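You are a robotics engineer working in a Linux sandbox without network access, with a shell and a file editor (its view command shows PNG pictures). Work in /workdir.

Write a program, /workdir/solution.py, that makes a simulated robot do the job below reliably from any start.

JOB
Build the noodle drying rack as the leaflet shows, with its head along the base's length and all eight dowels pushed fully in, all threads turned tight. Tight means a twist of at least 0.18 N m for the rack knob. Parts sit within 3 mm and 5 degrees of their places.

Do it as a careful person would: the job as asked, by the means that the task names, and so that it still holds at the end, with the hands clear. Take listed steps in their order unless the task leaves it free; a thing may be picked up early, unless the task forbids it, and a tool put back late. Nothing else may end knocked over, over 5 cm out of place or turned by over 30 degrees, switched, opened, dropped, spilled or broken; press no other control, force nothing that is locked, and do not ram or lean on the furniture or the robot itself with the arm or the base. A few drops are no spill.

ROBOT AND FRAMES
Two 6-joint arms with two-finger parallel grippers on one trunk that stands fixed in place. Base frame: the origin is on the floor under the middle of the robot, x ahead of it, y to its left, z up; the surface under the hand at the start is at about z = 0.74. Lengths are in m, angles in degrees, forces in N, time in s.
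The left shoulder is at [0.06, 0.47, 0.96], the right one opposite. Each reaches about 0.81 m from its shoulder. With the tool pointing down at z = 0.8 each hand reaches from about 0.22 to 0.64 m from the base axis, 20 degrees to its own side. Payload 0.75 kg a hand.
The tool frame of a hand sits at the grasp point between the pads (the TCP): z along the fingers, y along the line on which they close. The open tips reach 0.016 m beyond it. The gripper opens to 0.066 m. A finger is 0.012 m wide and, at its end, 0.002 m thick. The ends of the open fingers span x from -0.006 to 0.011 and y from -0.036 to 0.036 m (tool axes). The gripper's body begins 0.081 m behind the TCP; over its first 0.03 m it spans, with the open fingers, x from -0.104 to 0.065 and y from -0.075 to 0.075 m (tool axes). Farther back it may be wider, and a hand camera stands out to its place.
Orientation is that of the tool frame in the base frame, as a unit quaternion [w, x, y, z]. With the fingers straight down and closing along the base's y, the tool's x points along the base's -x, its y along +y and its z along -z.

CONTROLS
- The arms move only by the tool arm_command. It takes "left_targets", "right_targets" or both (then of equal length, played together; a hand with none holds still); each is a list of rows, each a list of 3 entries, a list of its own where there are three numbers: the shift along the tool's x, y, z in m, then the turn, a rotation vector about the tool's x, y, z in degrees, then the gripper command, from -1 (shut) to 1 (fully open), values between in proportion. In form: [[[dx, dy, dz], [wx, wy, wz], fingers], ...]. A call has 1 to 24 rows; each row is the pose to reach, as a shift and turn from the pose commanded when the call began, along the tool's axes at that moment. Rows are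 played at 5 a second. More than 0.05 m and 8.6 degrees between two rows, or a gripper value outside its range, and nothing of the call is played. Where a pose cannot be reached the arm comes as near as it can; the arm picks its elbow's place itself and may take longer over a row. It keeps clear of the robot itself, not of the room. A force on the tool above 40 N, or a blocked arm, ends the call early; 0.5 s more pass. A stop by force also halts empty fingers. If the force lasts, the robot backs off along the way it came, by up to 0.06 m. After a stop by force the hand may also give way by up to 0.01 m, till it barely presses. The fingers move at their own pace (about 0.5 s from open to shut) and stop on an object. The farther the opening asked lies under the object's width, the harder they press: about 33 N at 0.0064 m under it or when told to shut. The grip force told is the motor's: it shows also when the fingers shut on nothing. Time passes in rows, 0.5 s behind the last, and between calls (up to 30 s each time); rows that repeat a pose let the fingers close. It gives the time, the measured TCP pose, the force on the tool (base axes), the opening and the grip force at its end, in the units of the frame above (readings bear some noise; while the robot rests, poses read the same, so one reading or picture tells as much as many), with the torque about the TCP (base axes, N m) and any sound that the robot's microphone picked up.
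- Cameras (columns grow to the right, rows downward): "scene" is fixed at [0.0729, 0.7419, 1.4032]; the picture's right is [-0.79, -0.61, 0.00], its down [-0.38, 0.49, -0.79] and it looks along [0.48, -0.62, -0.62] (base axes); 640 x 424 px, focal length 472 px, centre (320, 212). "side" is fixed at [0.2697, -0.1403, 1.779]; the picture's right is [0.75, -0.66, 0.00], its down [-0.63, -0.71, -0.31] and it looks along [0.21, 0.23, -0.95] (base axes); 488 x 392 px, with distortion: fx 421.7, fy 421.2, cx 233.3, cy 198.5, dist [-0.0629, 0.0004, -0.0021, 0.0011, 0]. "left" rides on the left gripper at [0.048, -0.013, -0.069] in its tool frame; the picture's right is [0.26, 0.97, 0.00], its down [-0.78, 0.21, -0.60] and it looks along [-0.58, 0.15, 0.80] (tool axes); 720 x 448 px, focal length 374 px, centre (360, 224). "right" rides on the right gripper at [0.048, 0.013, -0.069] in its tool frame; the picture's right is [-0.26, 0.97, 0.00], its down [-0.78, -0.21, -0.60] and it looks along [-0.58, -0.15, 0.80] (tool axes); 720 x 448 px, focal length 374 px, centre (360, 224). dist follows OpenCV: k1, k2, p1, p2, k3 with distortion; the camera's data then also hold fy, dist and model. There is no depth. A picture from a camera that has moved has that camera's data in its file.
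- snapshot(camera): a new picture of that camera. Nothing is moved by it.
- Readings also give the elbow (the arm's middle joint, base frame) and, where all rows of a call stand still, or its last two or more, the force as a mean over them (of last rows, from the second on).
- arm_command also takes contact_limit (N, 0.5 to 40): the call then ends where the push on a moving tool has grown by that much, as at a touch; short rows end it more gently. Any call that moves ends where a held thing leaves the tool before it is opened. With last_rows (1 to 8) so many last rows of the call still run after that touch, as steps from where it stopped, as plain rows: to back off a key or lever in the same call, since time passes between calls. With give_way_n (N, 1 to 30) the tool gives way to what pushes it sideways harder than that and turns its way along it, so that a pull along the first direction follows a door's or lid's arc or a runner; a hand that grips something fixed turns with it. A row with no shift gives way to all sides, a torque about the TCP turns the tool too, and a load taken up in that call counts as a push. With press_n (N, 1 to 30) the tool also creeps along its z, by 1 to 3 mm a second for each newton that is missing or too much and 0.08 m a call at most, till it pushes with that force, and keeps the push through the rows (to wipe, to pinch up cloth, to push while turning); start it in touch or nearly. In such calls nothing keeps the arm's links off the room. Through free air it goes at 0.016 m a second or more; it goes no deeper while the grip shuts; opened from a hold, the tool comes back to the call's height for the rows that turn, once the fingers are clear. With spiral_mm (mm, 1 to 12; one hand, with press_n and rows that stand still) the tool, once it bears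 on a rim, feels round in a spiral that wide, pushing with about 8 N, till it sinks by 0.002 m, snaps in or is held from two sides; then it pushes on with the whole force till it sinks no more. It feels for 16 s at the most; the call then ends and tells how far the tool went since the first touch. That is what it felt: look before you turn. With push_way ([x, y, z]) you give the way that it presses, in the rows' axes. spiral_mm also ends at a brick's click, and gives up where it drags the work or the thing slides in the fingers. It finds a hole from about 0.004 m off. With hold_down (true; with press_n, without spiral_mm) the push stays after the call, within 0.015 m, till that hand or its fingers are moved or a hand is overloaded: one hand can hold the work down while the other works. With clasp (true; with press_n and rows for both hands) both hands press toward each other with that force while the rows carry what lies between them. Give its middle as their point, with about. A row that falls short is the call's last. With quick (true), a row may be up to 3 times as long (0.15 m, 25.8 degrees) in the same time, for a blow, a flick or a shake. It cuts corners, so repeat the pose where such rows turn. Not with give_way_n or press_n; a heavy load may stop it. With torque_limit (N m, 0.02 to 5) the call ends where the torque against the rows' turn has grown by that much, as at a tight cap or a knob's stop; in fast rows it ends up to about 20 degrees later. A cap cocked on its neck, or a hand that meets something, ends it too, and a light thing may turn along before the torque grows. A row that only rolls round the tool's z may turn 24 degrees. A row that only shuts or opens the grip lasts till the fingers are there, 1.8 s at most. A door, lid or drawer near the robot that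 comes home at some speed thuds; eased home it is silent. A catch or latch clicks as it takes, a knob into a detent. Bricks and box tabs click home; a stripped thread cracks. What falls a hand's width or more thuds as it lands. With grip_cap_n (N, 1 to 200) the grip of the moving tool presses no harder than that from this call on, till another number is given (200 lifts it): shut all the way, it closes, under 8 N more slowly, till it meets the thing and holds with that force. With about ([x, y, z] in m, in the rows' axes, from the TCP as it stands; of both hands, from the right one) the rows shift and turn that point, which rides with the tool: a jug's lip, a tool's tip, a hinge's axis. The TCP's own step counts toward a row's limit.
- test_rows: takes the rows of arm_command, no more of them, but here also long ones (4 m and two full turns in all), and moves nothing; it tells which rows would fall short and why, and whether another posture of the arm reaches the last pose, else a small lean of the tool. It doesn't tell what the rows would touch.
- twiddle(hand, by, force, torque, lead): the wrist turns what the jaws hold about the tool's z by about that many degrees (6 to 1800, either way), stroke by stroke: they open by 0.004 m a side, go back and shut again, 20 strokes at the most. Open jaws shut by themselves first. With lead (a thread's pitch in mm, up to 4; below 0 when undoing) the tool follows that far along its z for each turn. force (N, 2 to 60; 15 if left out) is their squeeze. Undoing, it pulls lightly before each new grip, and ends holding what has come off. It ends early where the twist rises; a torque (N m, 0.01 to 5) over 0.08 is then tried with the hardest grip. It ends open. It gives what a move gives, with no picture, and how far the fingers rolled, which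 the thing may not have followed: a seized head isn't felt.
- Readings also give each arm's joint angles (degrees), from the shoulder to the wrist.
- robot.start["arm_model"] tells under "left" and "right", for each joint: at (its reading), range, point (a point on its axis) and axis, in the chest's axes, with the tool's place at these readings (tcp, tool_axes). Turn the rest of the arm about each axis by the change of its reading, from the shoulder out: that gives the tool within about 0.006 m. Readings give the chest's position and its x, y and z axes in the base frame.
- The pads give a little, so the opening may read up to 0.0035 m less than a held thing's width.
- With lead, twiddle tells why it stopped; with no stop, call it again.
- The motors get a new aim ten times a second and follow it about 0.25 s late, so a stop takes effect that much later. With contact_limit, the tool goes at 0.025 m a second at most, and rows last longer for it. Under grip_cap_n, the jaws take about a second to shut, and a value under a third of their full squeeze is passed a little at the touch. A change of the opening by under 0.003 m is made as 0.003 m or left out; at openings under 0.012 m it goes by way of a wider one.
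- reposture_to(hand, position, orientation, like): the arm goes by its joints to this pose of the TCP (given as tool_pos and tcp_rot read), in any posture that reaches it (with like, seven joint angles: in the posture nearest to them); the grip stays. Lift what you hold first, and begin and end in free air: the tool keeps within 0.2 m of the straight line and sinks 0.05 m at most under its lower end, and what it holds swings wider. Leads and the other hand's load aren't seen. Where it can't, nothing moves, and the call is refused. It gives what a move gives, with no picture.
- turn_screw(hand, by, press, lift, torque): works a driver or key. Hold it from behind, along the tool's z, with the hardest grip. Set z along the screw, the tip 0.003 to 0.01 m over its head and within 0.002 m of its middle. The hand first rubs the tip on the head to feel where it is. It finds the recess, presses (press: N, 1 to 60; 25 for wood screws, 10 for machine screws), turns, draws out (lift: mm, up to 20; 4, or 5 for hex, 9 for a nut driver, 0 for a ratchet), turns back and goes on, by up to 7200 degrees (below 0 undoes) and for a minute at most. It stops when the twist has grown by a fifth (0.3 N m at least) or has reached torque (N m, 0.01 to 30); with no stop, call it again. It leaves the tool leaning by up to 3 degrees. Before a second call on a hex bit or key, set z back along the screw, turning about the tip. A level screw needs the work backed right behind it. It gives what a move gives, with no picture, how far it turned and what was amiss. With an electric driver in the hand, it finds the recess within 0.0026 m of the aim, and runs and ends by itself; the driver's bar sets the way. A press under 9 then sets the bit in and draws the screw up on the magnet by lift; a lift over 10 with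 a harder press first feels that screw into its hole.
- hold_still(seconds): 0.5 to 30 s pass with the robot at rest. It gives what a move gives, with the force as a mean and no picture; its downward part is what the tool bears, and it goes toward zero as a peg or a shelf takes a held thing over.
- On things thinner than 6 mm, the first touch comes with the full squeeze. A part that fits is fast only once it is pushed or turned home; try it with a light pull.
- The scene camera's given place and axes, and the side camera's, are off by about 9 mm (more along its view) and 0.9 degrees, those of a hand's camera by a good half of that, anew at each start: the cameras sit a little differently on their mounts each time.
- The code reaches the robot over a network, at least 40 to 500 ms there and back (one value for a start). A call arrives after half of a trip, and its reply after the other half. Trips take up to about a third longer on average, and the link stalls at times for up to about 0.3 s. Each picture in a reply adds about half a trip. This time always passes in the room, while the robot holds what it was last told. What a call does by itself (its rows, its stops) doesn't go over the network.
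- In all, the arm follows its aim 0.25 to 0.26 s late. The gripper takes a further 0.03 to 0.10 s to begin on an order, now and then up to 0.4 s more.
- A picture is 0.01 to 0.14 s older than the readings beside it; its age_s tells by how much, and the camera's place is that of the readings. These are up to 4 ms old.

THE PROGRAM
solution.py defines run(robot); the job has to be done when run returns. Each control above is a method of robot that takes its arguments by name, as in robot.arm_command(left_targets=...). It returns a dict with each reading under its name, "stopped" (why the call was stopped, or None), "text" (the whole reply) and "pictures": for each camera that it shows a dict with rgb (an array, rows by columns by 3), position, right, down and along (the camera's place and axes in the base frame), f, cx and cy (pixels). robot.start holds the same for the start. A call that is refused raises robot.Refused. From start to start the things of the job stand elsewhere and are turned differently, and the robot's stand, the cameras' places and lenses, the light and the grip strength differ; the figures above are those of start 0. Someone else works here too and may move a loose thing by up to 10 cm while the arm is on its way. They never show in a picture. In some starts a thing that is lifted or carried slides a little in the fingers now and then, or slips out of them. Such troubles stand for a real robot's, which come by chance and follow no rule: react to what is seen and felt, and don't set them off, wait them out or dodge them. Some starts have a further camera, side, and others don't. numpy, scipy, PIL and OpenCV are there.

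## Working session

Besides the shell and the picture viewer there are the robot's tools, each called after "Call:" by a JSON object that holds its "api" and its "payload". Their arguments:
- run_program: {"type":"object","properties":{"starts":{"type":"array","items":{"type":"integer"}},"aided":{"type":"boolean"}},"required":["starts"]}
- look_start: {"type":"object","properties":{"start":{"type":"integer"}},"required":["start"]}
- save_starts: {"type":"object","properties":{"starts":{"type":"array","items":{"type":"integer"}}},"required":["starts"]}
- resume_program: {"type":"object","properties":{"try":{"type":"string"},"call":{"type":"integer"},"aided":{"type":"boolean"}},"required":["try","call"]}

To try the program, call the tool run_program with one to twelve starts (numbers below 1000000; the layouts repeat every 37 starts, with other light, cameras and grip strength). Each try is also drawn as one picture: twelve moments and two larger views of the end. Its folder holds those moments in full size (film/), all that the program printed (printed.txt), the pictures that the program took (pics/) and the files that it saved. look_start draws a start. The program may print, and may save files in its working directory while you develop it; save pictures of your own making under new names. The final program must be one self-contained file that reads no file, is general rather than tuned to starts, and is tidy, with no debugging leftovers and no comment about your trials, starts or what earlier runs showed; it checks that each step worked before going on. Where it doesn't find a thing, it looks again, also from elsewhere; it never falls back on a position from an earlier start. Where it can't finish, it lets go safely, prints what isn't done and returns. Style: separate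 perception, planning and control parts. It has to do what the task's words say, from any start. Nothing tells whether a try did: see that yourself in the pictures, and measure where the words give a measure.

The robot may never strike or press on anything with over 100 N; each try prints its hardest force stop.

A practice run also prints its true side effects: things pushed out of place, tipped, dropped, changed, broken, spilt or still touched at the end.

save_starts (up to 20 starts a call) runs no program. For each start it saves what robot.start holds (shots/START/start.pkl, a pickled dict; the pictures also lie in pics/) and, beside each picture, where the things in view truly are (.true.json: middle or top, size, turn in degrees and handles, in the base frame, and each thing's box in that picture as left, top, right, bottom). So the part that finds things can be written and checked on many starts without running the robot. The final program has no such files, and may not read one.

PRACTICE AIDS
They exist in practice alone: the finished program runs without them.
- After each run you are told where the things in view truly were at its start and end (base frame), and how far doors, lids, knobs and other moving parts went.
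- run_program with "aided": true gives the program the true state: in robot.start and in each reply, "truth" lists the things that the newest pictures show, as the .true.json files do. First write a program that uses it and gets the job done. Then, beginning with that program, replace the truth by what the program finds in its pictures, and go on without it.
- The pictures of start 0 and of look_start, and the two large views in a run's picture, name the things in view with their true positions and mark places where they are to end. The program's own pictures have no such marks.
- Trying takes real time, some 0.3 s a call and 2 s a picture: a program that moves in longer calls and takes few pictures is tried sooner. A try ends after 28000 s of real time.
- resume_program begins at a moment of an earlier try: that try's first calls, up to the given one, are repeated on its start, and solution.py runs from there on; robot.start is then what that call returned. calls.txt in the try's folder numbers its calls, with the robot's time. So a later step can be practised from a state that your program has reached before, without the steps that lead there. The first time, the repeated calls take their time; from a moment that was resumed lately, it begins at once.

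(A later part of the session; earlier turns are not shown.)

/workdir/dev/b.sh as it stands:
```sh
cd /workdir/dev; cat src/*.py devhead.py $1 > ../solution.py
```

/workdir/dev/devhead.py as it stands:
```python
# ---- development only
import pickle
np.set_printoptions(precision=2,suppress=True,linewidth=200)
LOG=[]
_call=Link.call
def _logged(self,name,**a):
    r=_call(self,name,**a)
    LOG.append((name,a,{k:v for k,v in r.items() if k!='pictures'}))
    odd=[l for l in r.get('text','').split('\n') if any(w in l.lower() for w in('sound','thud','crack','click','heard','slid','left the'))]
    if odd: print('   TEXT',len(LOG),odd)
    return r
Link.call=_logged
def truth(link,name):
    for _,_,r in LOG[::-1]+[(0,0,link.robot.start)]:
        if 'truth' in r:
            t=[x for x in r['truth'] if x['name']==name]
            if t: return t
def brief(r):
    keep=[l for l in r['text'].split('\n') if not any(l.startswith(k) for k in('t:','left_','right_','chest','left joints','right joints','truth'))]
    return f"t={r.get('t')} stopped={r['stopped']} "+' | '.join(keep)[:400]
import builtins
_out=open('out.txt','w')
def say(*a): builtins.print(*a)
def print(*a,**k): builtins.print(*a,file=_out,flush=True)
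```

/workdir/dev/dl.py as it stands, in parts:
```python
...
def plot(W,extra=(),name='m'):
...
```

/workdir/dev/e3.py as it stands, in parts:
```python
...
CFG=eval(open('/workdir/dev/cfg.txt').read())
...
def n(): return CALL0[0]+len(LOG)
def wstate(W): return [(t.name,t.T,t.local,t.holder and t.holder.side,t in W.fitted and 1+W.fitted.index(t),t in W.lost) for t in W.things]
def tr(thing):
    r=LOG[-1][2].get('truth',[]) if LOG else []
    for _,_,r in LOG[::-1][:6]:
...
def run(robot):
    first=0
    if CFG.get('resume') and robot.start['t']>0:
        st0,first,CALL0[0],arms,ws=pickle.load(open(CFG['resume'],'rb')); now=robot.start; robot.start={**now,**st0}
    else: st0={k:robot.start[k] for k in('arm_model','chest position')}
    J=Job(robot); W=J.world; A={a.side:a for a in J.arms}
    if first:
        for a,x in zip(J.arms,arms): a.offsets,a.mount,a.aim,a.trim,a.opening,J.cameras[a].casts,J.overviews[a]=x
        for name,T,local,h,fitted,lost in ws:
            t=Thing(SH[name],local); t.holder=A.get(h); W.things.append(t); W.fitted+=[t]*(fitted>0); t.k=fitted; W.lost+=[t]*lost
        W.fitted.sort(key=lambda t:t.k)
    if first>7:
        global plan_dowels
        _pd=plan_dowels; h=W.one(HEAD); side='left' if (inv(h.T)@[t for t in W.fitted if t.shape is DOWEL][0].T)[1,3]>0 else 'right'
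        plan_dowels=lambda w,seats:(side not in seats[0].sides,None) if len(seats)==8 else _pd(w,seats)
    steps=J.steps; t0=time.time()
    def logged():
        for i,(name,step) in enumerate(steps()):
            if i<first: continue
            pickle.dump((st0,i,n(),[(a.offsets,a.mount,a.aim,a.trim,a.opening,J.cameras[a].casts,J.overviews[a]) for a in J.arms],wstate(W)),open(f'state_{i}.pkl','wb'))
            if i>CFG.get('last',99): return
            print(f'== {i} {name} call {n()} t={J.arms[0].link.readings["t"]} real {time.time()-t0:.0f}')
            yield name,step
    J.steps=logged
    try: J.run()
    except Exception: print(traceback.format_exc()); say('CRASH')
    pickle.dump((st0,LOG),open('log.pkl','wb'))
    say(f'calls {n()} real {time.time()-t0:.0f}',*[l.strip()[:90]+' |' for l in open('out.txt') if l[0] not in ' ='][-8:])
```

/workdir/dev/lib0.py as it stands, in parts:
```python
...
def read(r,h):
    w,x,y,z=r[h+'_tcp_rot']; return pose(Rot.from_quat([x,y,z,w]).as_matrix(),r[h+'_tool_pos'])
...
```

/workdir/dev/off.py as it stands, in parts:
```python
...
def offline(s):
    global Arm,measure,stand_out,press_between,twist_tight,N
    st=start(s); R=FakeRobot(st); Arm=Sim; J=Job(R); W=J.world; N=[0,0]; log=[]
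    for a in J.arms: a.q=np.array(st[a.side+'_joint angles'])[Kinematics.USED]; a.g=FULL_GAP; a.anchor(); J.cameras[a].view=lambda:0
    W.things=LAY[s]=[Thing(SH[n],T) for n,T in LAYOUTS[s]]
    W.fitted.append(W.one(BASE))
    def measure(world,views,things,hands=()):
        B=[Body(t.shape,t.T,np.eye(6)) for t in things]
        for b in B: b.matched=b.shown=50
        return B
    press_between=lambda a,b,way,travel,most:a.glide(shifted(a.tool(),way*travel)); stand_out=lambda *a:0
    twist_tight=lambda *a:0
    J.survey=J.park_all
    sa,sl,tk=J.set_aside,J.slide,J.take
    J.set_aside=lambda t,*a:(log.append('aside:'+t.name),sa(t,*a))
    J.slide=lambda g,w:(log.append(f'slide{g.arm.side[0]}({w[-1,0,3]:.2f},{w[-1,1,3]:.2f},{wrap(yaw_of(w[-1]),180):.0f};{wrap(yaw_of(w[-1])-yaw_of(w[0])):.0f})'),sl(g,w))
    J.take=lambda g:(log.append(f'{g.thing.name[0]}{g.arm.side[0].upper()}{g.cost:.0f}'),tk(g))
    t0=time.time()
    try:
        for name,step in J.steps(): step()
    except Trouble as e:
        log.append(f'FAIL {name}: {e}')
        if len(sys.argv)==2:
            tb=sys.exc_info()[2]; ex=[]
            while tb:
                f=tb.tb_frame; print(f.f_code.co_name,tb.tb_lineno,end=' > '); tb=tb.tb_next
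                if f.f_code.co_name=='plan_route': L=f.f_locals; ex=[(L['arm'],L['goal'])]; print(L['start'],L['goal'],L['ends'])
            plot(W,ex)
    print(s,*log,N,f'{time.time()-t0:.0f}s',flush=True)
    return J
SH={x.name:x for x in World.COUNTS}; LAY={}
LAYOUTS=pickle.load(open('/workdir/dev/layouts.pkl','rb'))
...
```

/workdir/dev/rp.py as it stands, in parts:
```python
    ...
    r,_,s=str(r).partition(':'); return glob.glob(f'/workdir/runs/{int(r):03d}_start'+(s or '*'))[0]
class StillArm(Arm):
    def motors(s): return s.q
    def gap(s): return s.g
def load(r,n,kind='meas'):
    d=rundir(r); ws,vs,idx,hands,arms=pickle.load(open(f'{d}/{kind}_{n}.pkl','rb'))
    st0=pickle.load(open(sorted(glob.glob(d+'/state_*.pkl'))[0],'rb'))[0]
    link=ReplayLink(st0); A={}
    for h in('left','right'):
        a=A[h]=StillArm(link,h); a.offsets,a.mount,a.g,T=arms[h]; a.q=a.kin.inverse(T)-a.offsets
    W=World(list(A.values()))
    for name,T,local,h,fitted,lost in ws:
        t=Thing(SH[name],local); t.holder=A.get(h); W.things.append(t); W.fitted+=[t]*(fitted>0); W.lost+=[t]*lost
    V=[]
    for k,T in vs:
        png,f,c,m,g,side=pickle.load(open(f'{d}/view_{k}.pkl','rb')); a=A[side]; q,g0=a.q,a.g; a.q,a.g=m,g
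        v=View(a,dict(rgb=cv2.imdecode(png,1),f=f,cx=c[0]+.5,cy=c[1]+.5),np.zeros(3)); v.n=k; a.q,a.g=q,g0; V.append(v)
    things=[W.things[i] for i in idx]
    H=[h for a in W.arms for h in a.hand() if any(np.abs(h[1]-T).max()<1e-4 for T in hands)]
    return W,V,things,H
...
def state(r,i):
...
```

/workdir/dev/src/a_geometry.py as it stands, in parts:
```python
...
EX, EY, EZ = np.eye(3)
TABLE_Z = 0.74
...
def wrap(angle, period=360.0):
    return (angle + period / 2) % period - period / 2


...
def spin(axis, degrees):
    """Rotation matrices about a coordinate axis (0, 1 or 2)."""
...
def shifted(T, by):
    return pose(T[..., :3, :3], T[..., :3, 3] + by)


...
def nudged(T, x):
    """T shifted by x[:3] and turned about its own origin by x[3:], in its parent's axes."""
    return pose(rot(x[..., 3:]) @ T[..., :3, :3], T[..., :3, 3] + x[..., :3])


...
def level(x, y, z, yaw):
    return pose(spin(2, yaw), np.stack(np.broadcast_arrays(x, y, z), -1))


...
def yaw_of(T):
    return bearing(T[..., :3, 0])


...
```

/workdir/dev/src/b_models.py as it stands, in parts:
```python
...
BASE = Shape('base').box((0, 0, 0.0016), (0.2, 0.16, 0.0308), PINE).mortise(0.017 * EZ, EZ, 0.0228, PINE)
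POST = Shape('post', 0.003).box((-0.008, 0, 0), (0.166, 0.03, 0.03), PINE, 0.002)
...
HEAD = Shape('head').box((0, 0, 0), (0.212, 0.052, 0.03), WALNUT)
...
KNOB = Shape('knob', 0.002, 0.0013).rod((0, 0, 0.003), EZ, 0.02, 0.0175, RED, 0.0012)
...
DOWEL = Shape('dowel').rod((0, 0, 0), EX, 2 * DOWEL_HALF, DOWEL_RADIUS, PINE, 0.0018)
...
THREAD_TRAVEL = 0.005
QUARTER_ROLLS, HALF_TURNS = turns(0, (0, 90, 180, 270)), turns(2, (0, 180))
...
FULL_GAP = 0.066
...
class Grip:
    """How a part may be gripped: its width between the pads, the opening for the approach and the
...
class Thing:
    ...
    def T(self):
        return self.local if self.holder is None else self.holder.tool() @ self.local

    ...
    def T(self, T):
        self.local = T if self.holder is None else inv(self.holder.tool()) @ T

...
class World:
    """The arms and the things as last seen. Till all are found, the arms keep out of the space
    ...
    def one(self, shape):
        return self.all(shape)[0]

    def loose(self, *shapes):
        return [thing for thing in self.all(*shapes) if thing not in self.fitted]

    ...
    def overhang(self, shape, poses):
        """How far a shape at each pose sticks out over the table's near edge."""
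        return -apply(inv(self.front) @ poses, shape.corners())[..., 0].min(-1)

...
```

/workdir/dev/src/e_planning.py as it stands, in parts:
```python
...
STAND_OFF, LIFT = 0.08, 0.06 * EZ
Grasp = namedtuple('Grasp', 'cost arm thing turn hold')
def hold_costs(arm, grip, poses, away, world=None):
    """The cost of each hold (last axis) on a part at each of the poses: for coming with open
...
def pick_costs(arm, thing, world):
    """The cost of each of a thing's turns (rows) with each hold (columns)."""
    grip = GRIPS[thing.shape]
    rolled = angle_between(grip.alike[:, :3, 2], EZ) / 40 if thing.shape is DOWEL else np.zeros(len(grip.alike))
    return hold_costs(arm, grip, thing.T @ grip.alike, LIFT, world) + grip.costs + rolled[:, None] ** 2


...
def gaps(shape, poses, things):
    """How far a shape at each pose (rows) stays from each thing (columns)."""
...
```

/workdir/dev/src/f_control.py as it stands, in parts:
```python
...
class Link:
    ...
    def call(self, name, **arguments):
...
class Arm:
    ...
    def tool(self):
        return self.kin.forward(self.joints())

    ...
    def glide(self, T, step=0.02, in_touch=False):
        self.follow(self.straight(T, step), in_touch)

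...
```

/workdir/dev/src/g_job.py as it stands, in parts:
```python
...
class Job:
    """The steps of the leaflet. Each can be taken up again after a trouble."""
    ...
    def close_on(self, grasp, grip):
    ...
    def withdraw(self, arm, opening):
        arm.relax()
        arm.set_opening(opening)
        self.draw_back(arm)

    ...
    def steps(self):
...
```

```bash
cd /workdir/dev; export OMP_NUM_THREADS=1; python - <<'E'
import re
s=open('e3.py').read()
s=s.replace("def wstate(W): return [(t.name,t.T,t.local,t.holder and t.holder.side,t in W.fitted and 1+W.fitted.index(t),t in W.lost) for t in W.things]",
"def wstate(W):\n    pickle.dump(W.front,open('front.pkl','wb'))\n    return [(t.name,t.T,t.local,t.holder and t.holder.side,t in W.fitted and 1+W.fitted.index(t),t in W.lost) for t in W.things]")
s=s.replace("        W.fitted.sort(key=lambda t:t.k)\n","""        W.fitted.sort(key=lambda t:t.k); d=os.path.dirname(CFG['resume'])
        W.front=pickle.load(open(d+'/front.pkl','rb')) if os.path.exists(d+'/front.pkl') else pickle.load(open('/workdir/dev/fronts.pkl','rb'))[int(d.split('start')[1])]
""")
open('e3.py','w').write(s)
s=open('rp.py').read()
s=s.replace("    W=World(list(A.values()))\n","    W=World(list(A.values())); W.front=front(d)\n")
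s=s.replace("class StillArm","def front(d): return pickle.load(open(d+'/front.pkl','rb')) if glob.glob(d+'/front.pkl') else pickle.load(open('/workdir/dev/fronts.pkl','rb')).get(int(d.split('start')[1]))\nclass StillArm")
open('rp.py','w').write(s)
E
python - <<'E'
from rp import *
F=pickle.load(open('fronts.pkl','rb')); print({k:(round(v[0,3],3).item(),round(yaw_of(v),1).item()) for k,v in sorted(F.items())})
W,*_=load('33:17',166,'find'); plot(W,name='a'); print(W.one(HEAD).T[:3,3],yaw_of(W.one(HEAD).T))
W=state('33:24',4); plot(W,name='b');print(W.one(HEAD).T[:3,3],yaw_of(W.one(HEAD).T))
a,b=[cv2.imread(f'/workdir/v/{n}.jpg')[:490] for n in 'ab']; cv2.imwrite('/workdir/v/m.jpg',np.vstack([a,b]))
L=pickle.load(open('layouts.pkl','rb'))
for s in range(37):
    print(s,*[f'{n}:{T[0,3]:.2f},{T[1,3]:.2f},{wrap(yaw_of(T),180):.0f}' for n,T in L[s] if n in('base','head','post','knob','dowel rest','leaflet')])
E
```

```text
{1: (0.27, -1.5), 4: (0.218, 0.0), 5: (0.262, -1.0), 6: (0.226, 0.0), 7: (0.222, 0.0), 8: (0.23, -0.5), 9: (0.278, 0.0), 10: (0.266, -1.0), 11: (0.27, -1.0), 12: (0.274, -0.5), 13: (0.23, 0.0), 14: (0.278, 0.0), 15: (0.322, 0.5), 16: (0.282, -1.0), 17: (0.23, -1.0), 18: (0.238, 0.5), 19: (0.238, 2.5), 20: (0.234, -0.5), 21: (0.278, -0.5), 22: (0.234, -0.5), 23: (0.234, 1.0), 24: (0.23, 0.0)}
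[ 0.4   -0.302  0.755] 49.38070669468137
[ 0.602 -0.03   0.755] 100.89381844751057
0 base:0.48,0.09,-73 post:0.40,0.37,90 head:0.37,-0.19,-86 knob:0.31,0.09,6 dowel rest:0.51,0.34,-88 dowel rest:0.61,-0.22,-60 leaflet:0.67,0.09,0
1 base:0.55,0.03,55 post:0.34,0.14,-85 head:0.38,-0.25,-75 knob:0.34,-0.10,28 dowel rest:0.53,0.31,-86 dowel rest:0.61,-0.27,77 leaflet:0.69,0.03,0
2 base:0.46,-0.06,5 post:0.32,0.31,72 head:0.33,-0.30,-76 knob:0.36,0.11,-9 leaflet:0.61,-0.08,6 dowel rest:0.58,0.26,83 dowel rest:0.49,-0.29,80
3 base:0.50,0.04,38 post:0.44,0.38,-83 head:0.35,-0.23,-82 knob:0.28,-0.02,-73 dowel rest:0.57,0.37,-84 dowel rest:0.55,-0.27,62 leaflet:0.64,0.04,0
4 base:0.52,0.00,-57 post:0.34,0.26,81 head:0.33,-0.27,-86 knob:0.32,0.00,-11 leaflet:0.69,0.11,-1 dowel rest:0.50,0.35,60 dowel rest:0.49,-0.28,-84
5 base:0.58,-0.05,72 post:0.35,0.21,82 head:0.42,-0.20,87 knob:0.34,0.00,-22 dowel rest:0.55,0.33,72 dowel rest:0.57,-0.33,-88 leaflet:0.71,-0.05,0
6 base:0.47,-0.01,-32 post:0.29,0.23,83 head:0.33,-0.27,-90 knob:0.43,0.15,-48 dowel rest:0.49,0.30,-60 dowel rest:0.53,-0.26,-88 leaflet:0.63,-0.01,0
7 base:0.46,0.05,85 post:0.40,0.35,73 head:0.34,-0.22,81 knob:0.63,0.09,46 dowel rest:0.56,0.28,-62 dowel rest:0.57,-0.27,75 leaflet:0.67,0.05,0
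8 base:0.50,-0.04,-40 post:0.29,0.27,-77 head:0.35,-0.38,76 knob:0.33,-0.20,63 dowel rest:0.63,0.28,74 dowel rest:0.53,-0.33,75 leaflet:0.69,-0.04,0
9 base:0.47,0.03,-12 post:0.37,0.36,86 head:0.39,-0.29,-90 knob:0.62,0.17,-50 dowel rest:0.51,0.32,76 dowel rest:0.54,-0.23,80 leaflet:0.67,0.03,0
10 base:0.56,-0.04,-74 post:0.42,0.23,-89 head:0.40,-0.33,-89 knob:0.49,-0.26,22 dowel rest:0.55,0.21,-89 dowel rest:0.54,-0.42,-76 leaflet:0.68,-0.04,0
11 base:0.56,0.00,-84 post:0.35,0.21,76 head:0.39,-0.19,66 knob:0.32,-0.04,58 dowel rest:0.51,0.24,77 dowel rest:0.55,-0.32,85 leaflet:0.67,0.00,0
12 base:0.59,0.07,89 post:0.40,0.24,86 head:0.38,-0.16,84 knob:0.36,0.03,-67 dowel rest:0.54,0.33,-89 dowel rest:0.55,-0.20,62 leaflet:0.69,0.07,0
13 base:0.44,-0.04,-87 post:0.30,0.22,-84 head:0.32,-0.37,82 knob:0.59,0.01,81 dowel rest:0.45,0.32,72 dowel rest:0.51,-0.31,-85 leaflet:0.63,-0.04,0
14 base:0.48,0.01,21 post:0.35,0.26,86 head:0.42,-0.29,-89 knob:0.58,0.17,86 dowel rest:0.52,0.34,84 dowel rest:0.61,-0.26,85 leaflet:0.70,0.01,0
15 base:0.57,0.03,-50 post:0.39,0.31,78 head:0.41,-0.25,79 knob:0.40,0.14,20 dowel rest:0.61,0.35,-73 dowel rest:0.61,-0.27,60 leaflet:0.72,0.03,0
16 base:0.47,-0.06,52 post:0.32,0.24,86 head:0.39,-0.33,-69 knob:0.40,0.11,60 dowel rest:0.61,0.26,-68 dowel rest:0.58,-0.35,-88 leaflet:0.66,-0.06,0
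17 base:0.49,-0.05,-84 post:0.36,0.21,-84 head:0.35,-0.33,81 knob:0.33,-0.16,27 dowel rest:0.50,0.18,-60 dowel rest:0.51,-0.34,-58 leaflet:0.61,-0.05,0
18 base:0.52,-0.04,65 post:0.32,0.20,-87 head:0.33,-0.29,-89 knob:0.34,0.02,-77 dowel rest:0.55,0.22,78 dowel rest:0.51,-0.33,83 leaflet:0.65,-0.04,0
19 base:0.50,0.06,-28 post:0.30,0.27,88 head:0.34,-0.25,77 knob:0.54,-0.12,63 dowel rest:0.61,0.30,-73 dowel rest:0.50,-0.31,-67 leaflet:0.72,0.06,0
20 base:0.54,-0.06,-1 post:0.33,0.21,-84 head:0.36,-0.08,89 knob:0.43,-0.26,-18 dowel rest:0.54,0.21,-82 dowel rest:0.57,-0.34,-63 leaflet:0.66,-0.06,0
21 base:0.49,0.03,88 post:0.35,0.24,-89 head:0.36,-0.30,-71 knob:0.35,-0.04,86 dowel rest:0.55,0.27,-83 dowel rest:0.63,-0.30,-89 leaflet:0.66,0.03,0
22 base:0.43,-0.07,39 post:0.30,0.23,-84 head:0.32,-0.35,-82 knob:0.37,0.26,-12 dowel rest:0.59,0.24,66 dowel rest:0.48,-0.38,73 leaflet:0.61,-0.07,0
23 base:0.54,0.04,76 post:0.33,0.27,78 head:0.30,-0.27,-83 knob:0.37,0.10,-60 dowel rest:0.53,0.28,81 dowel rest:0.53,-0.20,-90 leaflet:0.66,0.04,0
24 base:0.40,-0.03,84 post:0.31,0.31,78 head:0.60,-0.03,-79 knob:0.32,0.14,-55 dowel rest:0.53,0.29,85 dowel rest:0.36,-0.27,-90 leaflet:0.67,-0.03,0
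25 base:0.51,-0.09,22 post:0.45,0.18,72 head:0.38,-0.48,-74 knob:0.32,0.10,-90 dowel rest:0.61,0.22,72 dowel rest:0.56,-0.35,-87 leaflet:0.66,-0.09,0
26 base:0.50,0.05,-23 post:0.32,0.32,73 head:0.33,-0.21,76 knob:0.30,-0.02,-6 dowel rest:0.56,0.32,-67 dowel rest:0.51,-0.21,-82 leaflet:0.65,0.05,0
27 base:0.53,-0.07,86 post:0.39,0.24,-73 head:0.34,-0.26,84 knob:0.49,-0.21,80 dowel rest:0.54,0.19,-86 dowel rest:0.61,-0.36,64 leaflet:0.66,-0.07,0
28 base:0.49,0.02,-84 post:0.33,0.22,-88 head:0.33,-0.31,-81 knob:0.36,-0.14,65 dowel rest:0.45,0.33,86 dowel rest:0.51,-0.30,75 leaflet:0.61,0.02,0
29 base:0.43,0.00,-8 post:0.33,0.31,86 head:0.34,-0.39,77 knob:0.51,-0.13,71 dowel rest:0.46,0.27,74 dowel rest:0.51,-0.27,-76 leaflet:0.61,0.00,0
30 base:0.59,-0.03,89 post:0.32,0.13,-89 head:0.37,-0.35,69 knob:0.41,-0.08,17 dowel rest:0.54,0.24,88 dowel rest:0.59,-0.27,76 leaflet:0.69,-0.03,0
31 base:0.52,0.03,9 post:0.38,0.22,90 head:0.35,-0.25,-64 knob:0.32,0.20,-76 dowel rest:0.53,0.23,-85 dowel rest:0.56,-0.34,61 leaflet:0.65,0.03,0
32 base:0.54,0.03,-3 post:0.37,0.23,-89 head:0.38,-0.21,-85 knob:0.31,0.23,-45 dowel rest:0.53,0.31,64 dowel rest:0.54,-0.25,83 leaflet:0.66,0.03,0
33 base:0.58,0.12,87 post:0.35,0.21,84 head:0.34,-0.18,-80 knob:0.59,-0.08,-66 dowel rest:0.55,0.34,-60 dowel rest:0.54,-0.20,79 leaflet:0.69,0.12,0
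34 base:0.46,-0.01,-55 post:0.37,0.31,-88 head:0.29,-0.08,-90 knob:0.31,0.23,-67 dowel rest:0.53,0.29,-81 dowel rest:0.52,-0.31,82 leaflet:0.61,-0.01,0
35 base:0.40,0.06,2 post:0.29,0.30,-88 head:0.32,-0.17,-82 knob:0.46,-0.12,58 leaflet:0.66,0.02,8 dowel rest:0.45,0.28,-81 dowel rest:0.48,-0.28,77
36 base:0.51,-0.07,-69 post:0.34,0.21,-81 head:0.35,-0.38,-83 knob:0.31,-0.01,26 leaflet:0.65,-0.14,4 dowel rest:0.50,0.19,56 dowel rest:0.52,-0.41,88
```

View /workdir/v/m.jpg

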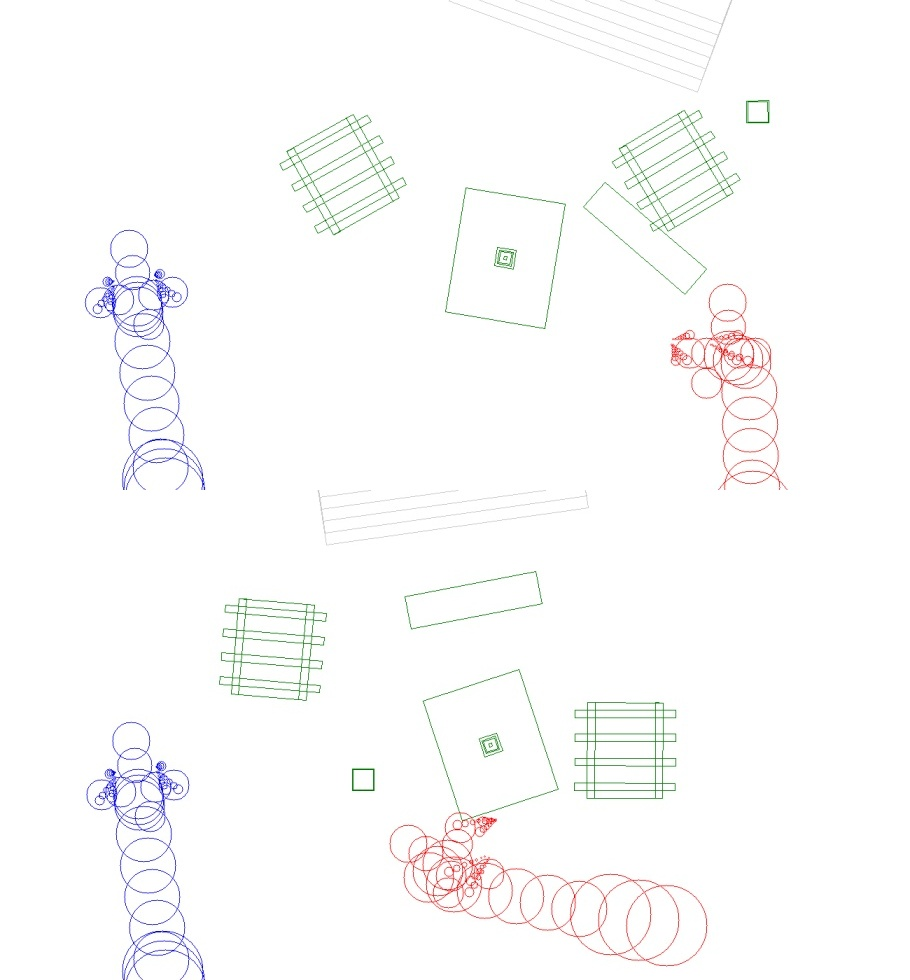

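```bash
cd /workdir/dev; export OMP_NUM_THREADS=1; python - <<'E'
from rp import *
tl=(-15,0,15,28,36,44,52); al=(-.08,-.06,-.04,-.02,0,.02,.04,.06,.08)
G=Grip(.052,FULL_GAP,HALF_TURNS,[(a,0,t,.01,0) for a in al for t in tl])
for W in (load('33:17',166,'find')[0],state('33:24',4)):
    h=W.one(HEAD)
    for a in W.arms:
        for k in range(2):
            c=hold_costs(a,G,h.T@G.alike[k],LIFT,W).reshape(len(al),-1)
            if np.isfinite(c).any(): print(a.side,k,tl); print(np.c_[al,c].round(2))
print(a.kin.upper,a.kin.fore,a.kin.hand)
E
```

```text
right 0 (-15, 0, 15, 28, 36, 44, 52)
[[-0.08  0.65  0.44  2.15   inf   inf   inf   inf]
 [-0.06  0.65  0.44  1.61   inf   inf   inf   inf]
 [-0.04  0.65  0.44  1.38  2.84   inf   inf   inf]
 [-0.02   inf   inf   inf   inf   inf   inf   inf]
 [ 0.     inf   inf   inf   inf   inf   inf   inf]
 [ 0.02   inf   inf   inf   inf   inf   inf   inf]
 [ 0.04   inf   inf   inf   inf   inf   inf   inf]
 [ 0.06  0.95  0.66   inf   inf   inf   inf   inf]
 [ 0.08   inf   inf   inf   inf   inf   inf   inf]]
right 1 (-15, 0, 15, 28, 36, 44, 52)
[[-0.08  2.55  2.78  3.78  4.25   inf   inf   inf]
 [-0.06   inf   inf   inf   inf   inf   inf   inf]
 [-0.04   inf   inf   inf   inf   inf   inf   inf]
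 [-0.02   inf   inf   inf   inf   inf   inf   inf]
 [ 0.     inf   inf   inf   inf   inf   inf   inf]
 [ 0.02   inf   inf   inf   inf   inf   inf   inf]
 [ 0.04  1.59  1.92  3.37  4.62   inf   inf   inf]
 [ 0.06  1.78  1.82  2.99  3.94   inf   inf   inf]
 [ 0.08  2.36  1.72  2.89  3.87   inf   inf   inf]]
left 1 (-15, 0, 15, 28, 36, 44, 52)
[[-0.08   inf   inf   inf   inf   inf  2.44  2.6 ]
 [-0.06   inf   inf   inf   inf   inf   inf   inf]
 [-0.04   inf   inf   inf   inf   inf   inf   inf]
 [-0.02   inf   inf   inf   inf   inf   inf   inf]
 [ 0.     inf   inf   inf   inf   inf   inf   inf]
 [ 0.02   inf   inf   inf   inf   inf   inf   inf]
 [ 0.04   inf   inf   inf   inf   inf   inf   inf]
 [ 0.06   inf   inf   inf   inf   inf   inf   inf]
 [ 0.08   inf   inf   inf   inf   inf   inf   inf]]
0.30586436536478057 0.29997369884708225 0.19981934340798949
```

```bash
cd /workdir/dev; cat > e4.py <<'E'
def snap(J,tag):
    r=J.arms[0].link.call('snapshot',camera='scene'); T=r.get('truth',[])
    say('  SNAP',tag,[(x['centre'],x['yaw'],x['tilt']) for x in T if x['name']=='rack head'])
def exp(self,seat):
    W=self.world; h=W.one(HEAD)
    for al in (-.04,-.06,-.085):
        G=Grip(.052,FULL_GAP,HALF_TURNS,[(al,0,15,.01,0)])
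        c,a,k=min(((hold_costs(a,G,h.T@G.alike[k],LIFT,W)[0],a,k) for a in W.arms for k in range(2)),key=lambda x:x[0])
        g=Grasp(c,a,h,G.alike[k],G.holds[0]); self.close_on(g,G); T=a.tool(); snap(self,f'{al} {c} gripped')
        a.glide(shifted(T,.03*EZ),.01); snap(self,'up 3')
        a.glide(shifted(T,.06*EZ),.01); snap(self,'up 6')
        a.glide(shifted(T,.004*EZ),.01); a.glide(T,.003,in_touch=True); self.withdraw(a,FULL_GAP)
    raise RuntimeError('end')
Job.fit_part=exp
E
echo "dict(resume='/workdir/runs/033_start19/state_4.pkl',last=4)" > cfg.txt; sh b.sh "e3.py e4.py"; grep "^== 4" ../runs/033_start19/out.txt
```

```text
== 4 the head onto the post call 141 t=336.9 real 306
```

Call:
{"api": "resume_program", "payload": {"try": "033_start19", "call": 141, "aided": true}}

```text
start 19: the program ran to its end; ended at 485 s after 83 calls; force stops 0; side effects: none; picture: runs/038_start19/film.png
truly, at the start (base frame, m): rack base middle [0.496, 0.057, 0.757], turned 62.0 degrees; rack post middle [0.302, 0.274, 0.755], turned 88.0 degrees; rack head middle [0.341, -0.247, 0.755], turned -13.0 degrees; dowel middle [0.554, 0.287, 0.764], turned -73.0 degrees; dowel middle [0.591, 0.299, 0.764], turned -73.0 degrees; dowel middle [0.627, 0.31, 0.764], turned -73.0 degrees; dowel middle [0.663, 0.321, 0.764], turned -73.0 degrees; dowel middle [0.446, -0.331, 0.764], turned -67.0 degrees; dowel middle [0.483, -0.316, 0.764], turned -67.0 degrees; dowel middle [0.518, -0.301, 0.764], turned -67.0 degrees; dowel middle [0.553, -0.286, 0.764], turned -67.0 degrees; rack knob middle [0.538, -0.117, 0.753], turned 63.0 degrees
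truly, at the end (base frame, m): rack base middle [0.372, -0.076, 0.757], turned 90.0 degrees; rack post middle [0.372, -0.076, 0.865], turned 0.0 degrees; rack head middle [0.333, -0.461, 0.755], turned 29.0 degrees; dowel middle [0.554, 0.287, 0.764], turned -73.0 degrees; dowel middle [0.591, 0.299, 0.764], turned -73.0 degrees; dowel middle [0.627, 0.31, 0.764], turned -73.0 degrees; dowel middle [0.663, 0.321, 0.764], turned -73.0 degrees; dowel middle [0.446, -0.331, 0.764], turned -67.0 degrees; dowel middle [0.483, -0.316, 0.764], turned -67.0 degrees; dowel middle [0.518, -0.301, 0.764], turned -67.0 degrees; dowel middle [0.553, -0.286, 0.764], turned -67.0 degrees; rack knob middle [0.567, -0.461, 0.753], turned 64.0 degrees; dowel rest middle [0.5, -0.309, 0.751], turned -67.0 degrees
  SNAP -0.04 0.8692101339028409 gripped [([0.343, -0.397, 0.755], 28.0, 0)]
  SNAP up 3 [([0.342, -0.396, 0.784], 28.0, 0)]
  SNAP up 6 [([0.342, -0.396, 0.815], 28.0, 0)]
  SNAP -0.04 1.4398287310837083 gripped [([0.333, -0.462, 0.755], 28.0, 0)]
  SNAP up 3 [([0.332, -0.462, 0.785], 28.0, 0)]
  SNAP up 6 [([0.333, -0.462, 0.816], 28.0, 0)]
  SNAP -0.06 1.0177154448969536 gripped [([0.333, -0.462, 0.755], 28.0, 0)]
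  SNAP up 3 [([0.333, -0.46, 0.786], 29.0, 1)]
  SNAP up 6 [([0.332, -0.461, 0.813], 29.0, 0)]
  SNAP -0.085 1.1414833643490334 gripped [([0.332, -0.462, 0.755], 29.0, 0)]
  SNAP up 3 [([0.332, -0.463, 0.772], 28.0, 9)]
  SNAP up 6 [([0.331, -0.459, 0.788], 29.0, 18)]
CRASH
calls 224 real 111 the head onto the post: the head seems to have been moved | Traceback (most recent call last): | RuntimeError: end |  |
```

```bash
cd /workdir/dev; export OMP_NUM_THREADS=1; python - <<'E'
s=open('off.py').read()
s=s.replace("global Arm,measure,stand_out,press_between,twist_tight,N","global Arm,measure,stand_out,press_between,twist_tight,wiggle,N")
s=s.replace("    W.fitted.append(W.one(BASE))\n","""    W.fitted.append(W.one(BASE)); W.front=FRONTS.get(s,level(.25,0,TABLE_Z,0))
    if SEED:
        rnd=np.random.default_rng([SEED,s]); t=W.one([HEAD,HEAD,POST,KNOB,BASE][rnd.integers(5)])
        for _ in range(200):
            T=nudged(t.T,np.r_[rnd.uniform(.04,.1)*spin(2,rnd.uniform(0,360))[:,0],0,0,rnd.uniform(-40,40)])
            if gaps(t.shape,T[None],[x for x in W.things if x is not t]).min()>.003 and W.overhang(t.shape,T)<0: break
        t.T=T; log.append(f'[{t.name} {T[0,3]:.2f} {T[1,3]:.2f} {yaw_of(T):.0f}]')
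""")
s=s.replace("stand_out=lambda *a:0","stand_out=lambda *a:0; wiggle=lambda *a:0")
s=s.replace("    J.survey=J.park_all\n","""    J.survey=J.park_all; ins=J.inspect
    J.inspect=lambda seat,part,v:(-THREAD_TRAVEL,0) if part in W.fitted else ins(seat,part,v)
""")
s=s.replace("SH={x.name","import os; SEED=int(os.environ.get('SEED',0)); FRONTS=pickle.load(open('/workdir/dev/fronts.pkl','rb'))\nSH={x.name")
s=s.replace("for name,step in J.steps(): step()","for k,(name,step) in enumerate(J.steps()):\n            if k<=int(os.environ.get('LAST',99)): step()")
open('off.py','w').write(s)
E
(python off.py 15 24 25 27 30 26 28 29 > o1.txt 2>&1 &  python off.py 31 32 33 34 35 36 0 2 3 > o2.txt 2>&1; wait); cat o1.txt o2.txt
```

```text
15 pL1 aside:head hR1 slider(0.44,-0.10,-5;45) slider(0.44,-0.10,9;14) hR1 kR3 dL1 dL0 dL1 dL1 dR0 dR1 dR1 dR0 [243, 2746] 7s
24 pL1 slider(0.37,-0.06,18;-66) aside:head FAIL the head onto the post: there is no free spot for the head [32, 433] 8s
25 pL1 slider(0.40,-0.13,18;-4) hR1 kR1 dL2 aside:dowel FAIL dowel 2 into the left side: there is no free spot for the dowel [89, 1040] 5s
27 pL5 aside:head hR1 aside:knob kR0 slider(0.39,-0.11,27;-59) hR1 kR0 dL1 dL1 dL0 dL0 dR0 dR1 dR1 dR0 [239, 2676] 8s
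30 pR6 aside:knob kR0 slider(0.38,-0.07,47;-42) slider(0.39,-0.11,27;-20) hR1 kR0 dL1 dL0 dL1 dL0 dR0 dR1 dR0 dR0 [243, 2791] 8s
26 pL1 slidel(0.41,0.10,-18;5) aside:head hR5 hL4 kL1 dL1 dL0 dL1 dL0 dR0 dR0 dR1 dR0 [230, 2594] 6s
28 pL1 aside:knob kR0 slider(0.36,-0.08,-29;55) slider(0.37,-0.07,-9;20) hR1 kR1 dL1 dL1 dL0 dL0 dR0 dR0 dR1 dR0 [242, 2809] 7s
29 pL1 aside:knob kR0 slider(0.36,-0.07,0;8) hR1 kR0 dL1 dL0 dL0 dL0 dR0 dR1 dR1 dR0 [228, 2650] 6s
31 pL1 slidel(0.36,-0.04,0;-9) hR1 kL1 dL1 dL1 dL0 dL0 dR0 dR0 dR1 dR0 [218, 2535] 8s
32 pL1 aside:head hR1 slidel(0.36,-0.07,0;3) hR1 kL1 dL1 dL1 dL1 dL0 dR0 dR0 dR0 dR0 [230, 2632] 8s
33 pL1 aside:head hR1 slidel(0.36,-0.04,0;-87) hR1 kR2 dL1 dL1 dL1 dL0 dR0 dR1 dR1 dR0 [230, 2583] 8s
34 pL1 slidel(0.42,0.10,-18;37) hL1 kL1 dL0 dL1 dL0 dL0 dR0 dR0 dR1 dR0 [217, 2467] 6s
35 pL1 aside:head hR1 aside:knob kR0 slidel(0.36,-0.06,0;-2) hR1 kR1 dL0 dL0 dL1 dL0 dR0 dR1 dR1 dR0 [241, 2740] 7s
36 pL1 aside:knob kL0 slider(0.37,-0.07,-9;60) hR1 kL1 dL1 dL1 dL2 dL0 dR0 dR1 dR1 dR0 [229, 2614] 6s
0 pL1 aside:head hR1 aside:knob kL1 slidel(0.37,-0.05,-31;42) slider(0.37,-0.07,-9;22) hR1 kL1 dL1 dL1 dL1 dL0 dR0 dR1 dR2 dR3 [255, 2923] 7s
2 pL1 slidel(0.36,-0.07,0;-5) hR1 kL1 dL0 dL1 dL1 dL2 dR0 dR0 dR1 dR0 [218, 2463] 6s
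3 pL1 aside:head hR1 aside:knob kL0 slidel(0.38,-0.08,18;-20) hR1 kL2 dL1 dL1 dL1 dL0 dR0 dR1 dR0 dR0 [241, 2701] 5s
```

```bash
cd /workdir/dev; export OMP_NUM_THREADS=1; python - <<'E'
from off import *
sys.argv=['x','25']
J=offline(25); W=J.world
for d in W.loose(DOWEL):
    print(d.T[:3,3],round(yaw_of(d.T)),[round(pick_costs(a,d,W).min(),1) for a in W.arms])
E
```

```text
offline 40 > <lambda> 452 > fit_dowel 424 > fetch 214 > <lambda> 34 > set_aside 197 > plan_spot 384 > 25 pL1 slider(0.40,-0.13,18;-4) hR1 kR1 dL2 aside:dowel FAIL dowel 2 into the left side: there is no free spot for the dowel [89, 1040] 4s
[0.554 0.234 0.764] -108 [np.float64(0.0), np.float64(inf)]
[0.626 0.21  0.764] -108 [np.float64(1.9), np.float64(inf)]
[0.662 0.199 0.764] -108 [np.float64(inf), np.float64(inf)]
[ 0.498 -0.355  0.764] -87 [np.float64(inf), np.float64(0.5)]
[ 0.537 -0.353  0.764] -87 [np.float64(inf), np.float64(0.6)]
[ 0.575 -0.351  0.764] -87 [np.float64(inf), np.float64(0.6)]
[ 0.613 -0.35   0.764] -87 [np.float64(inf), np.float64(0.6)]
```

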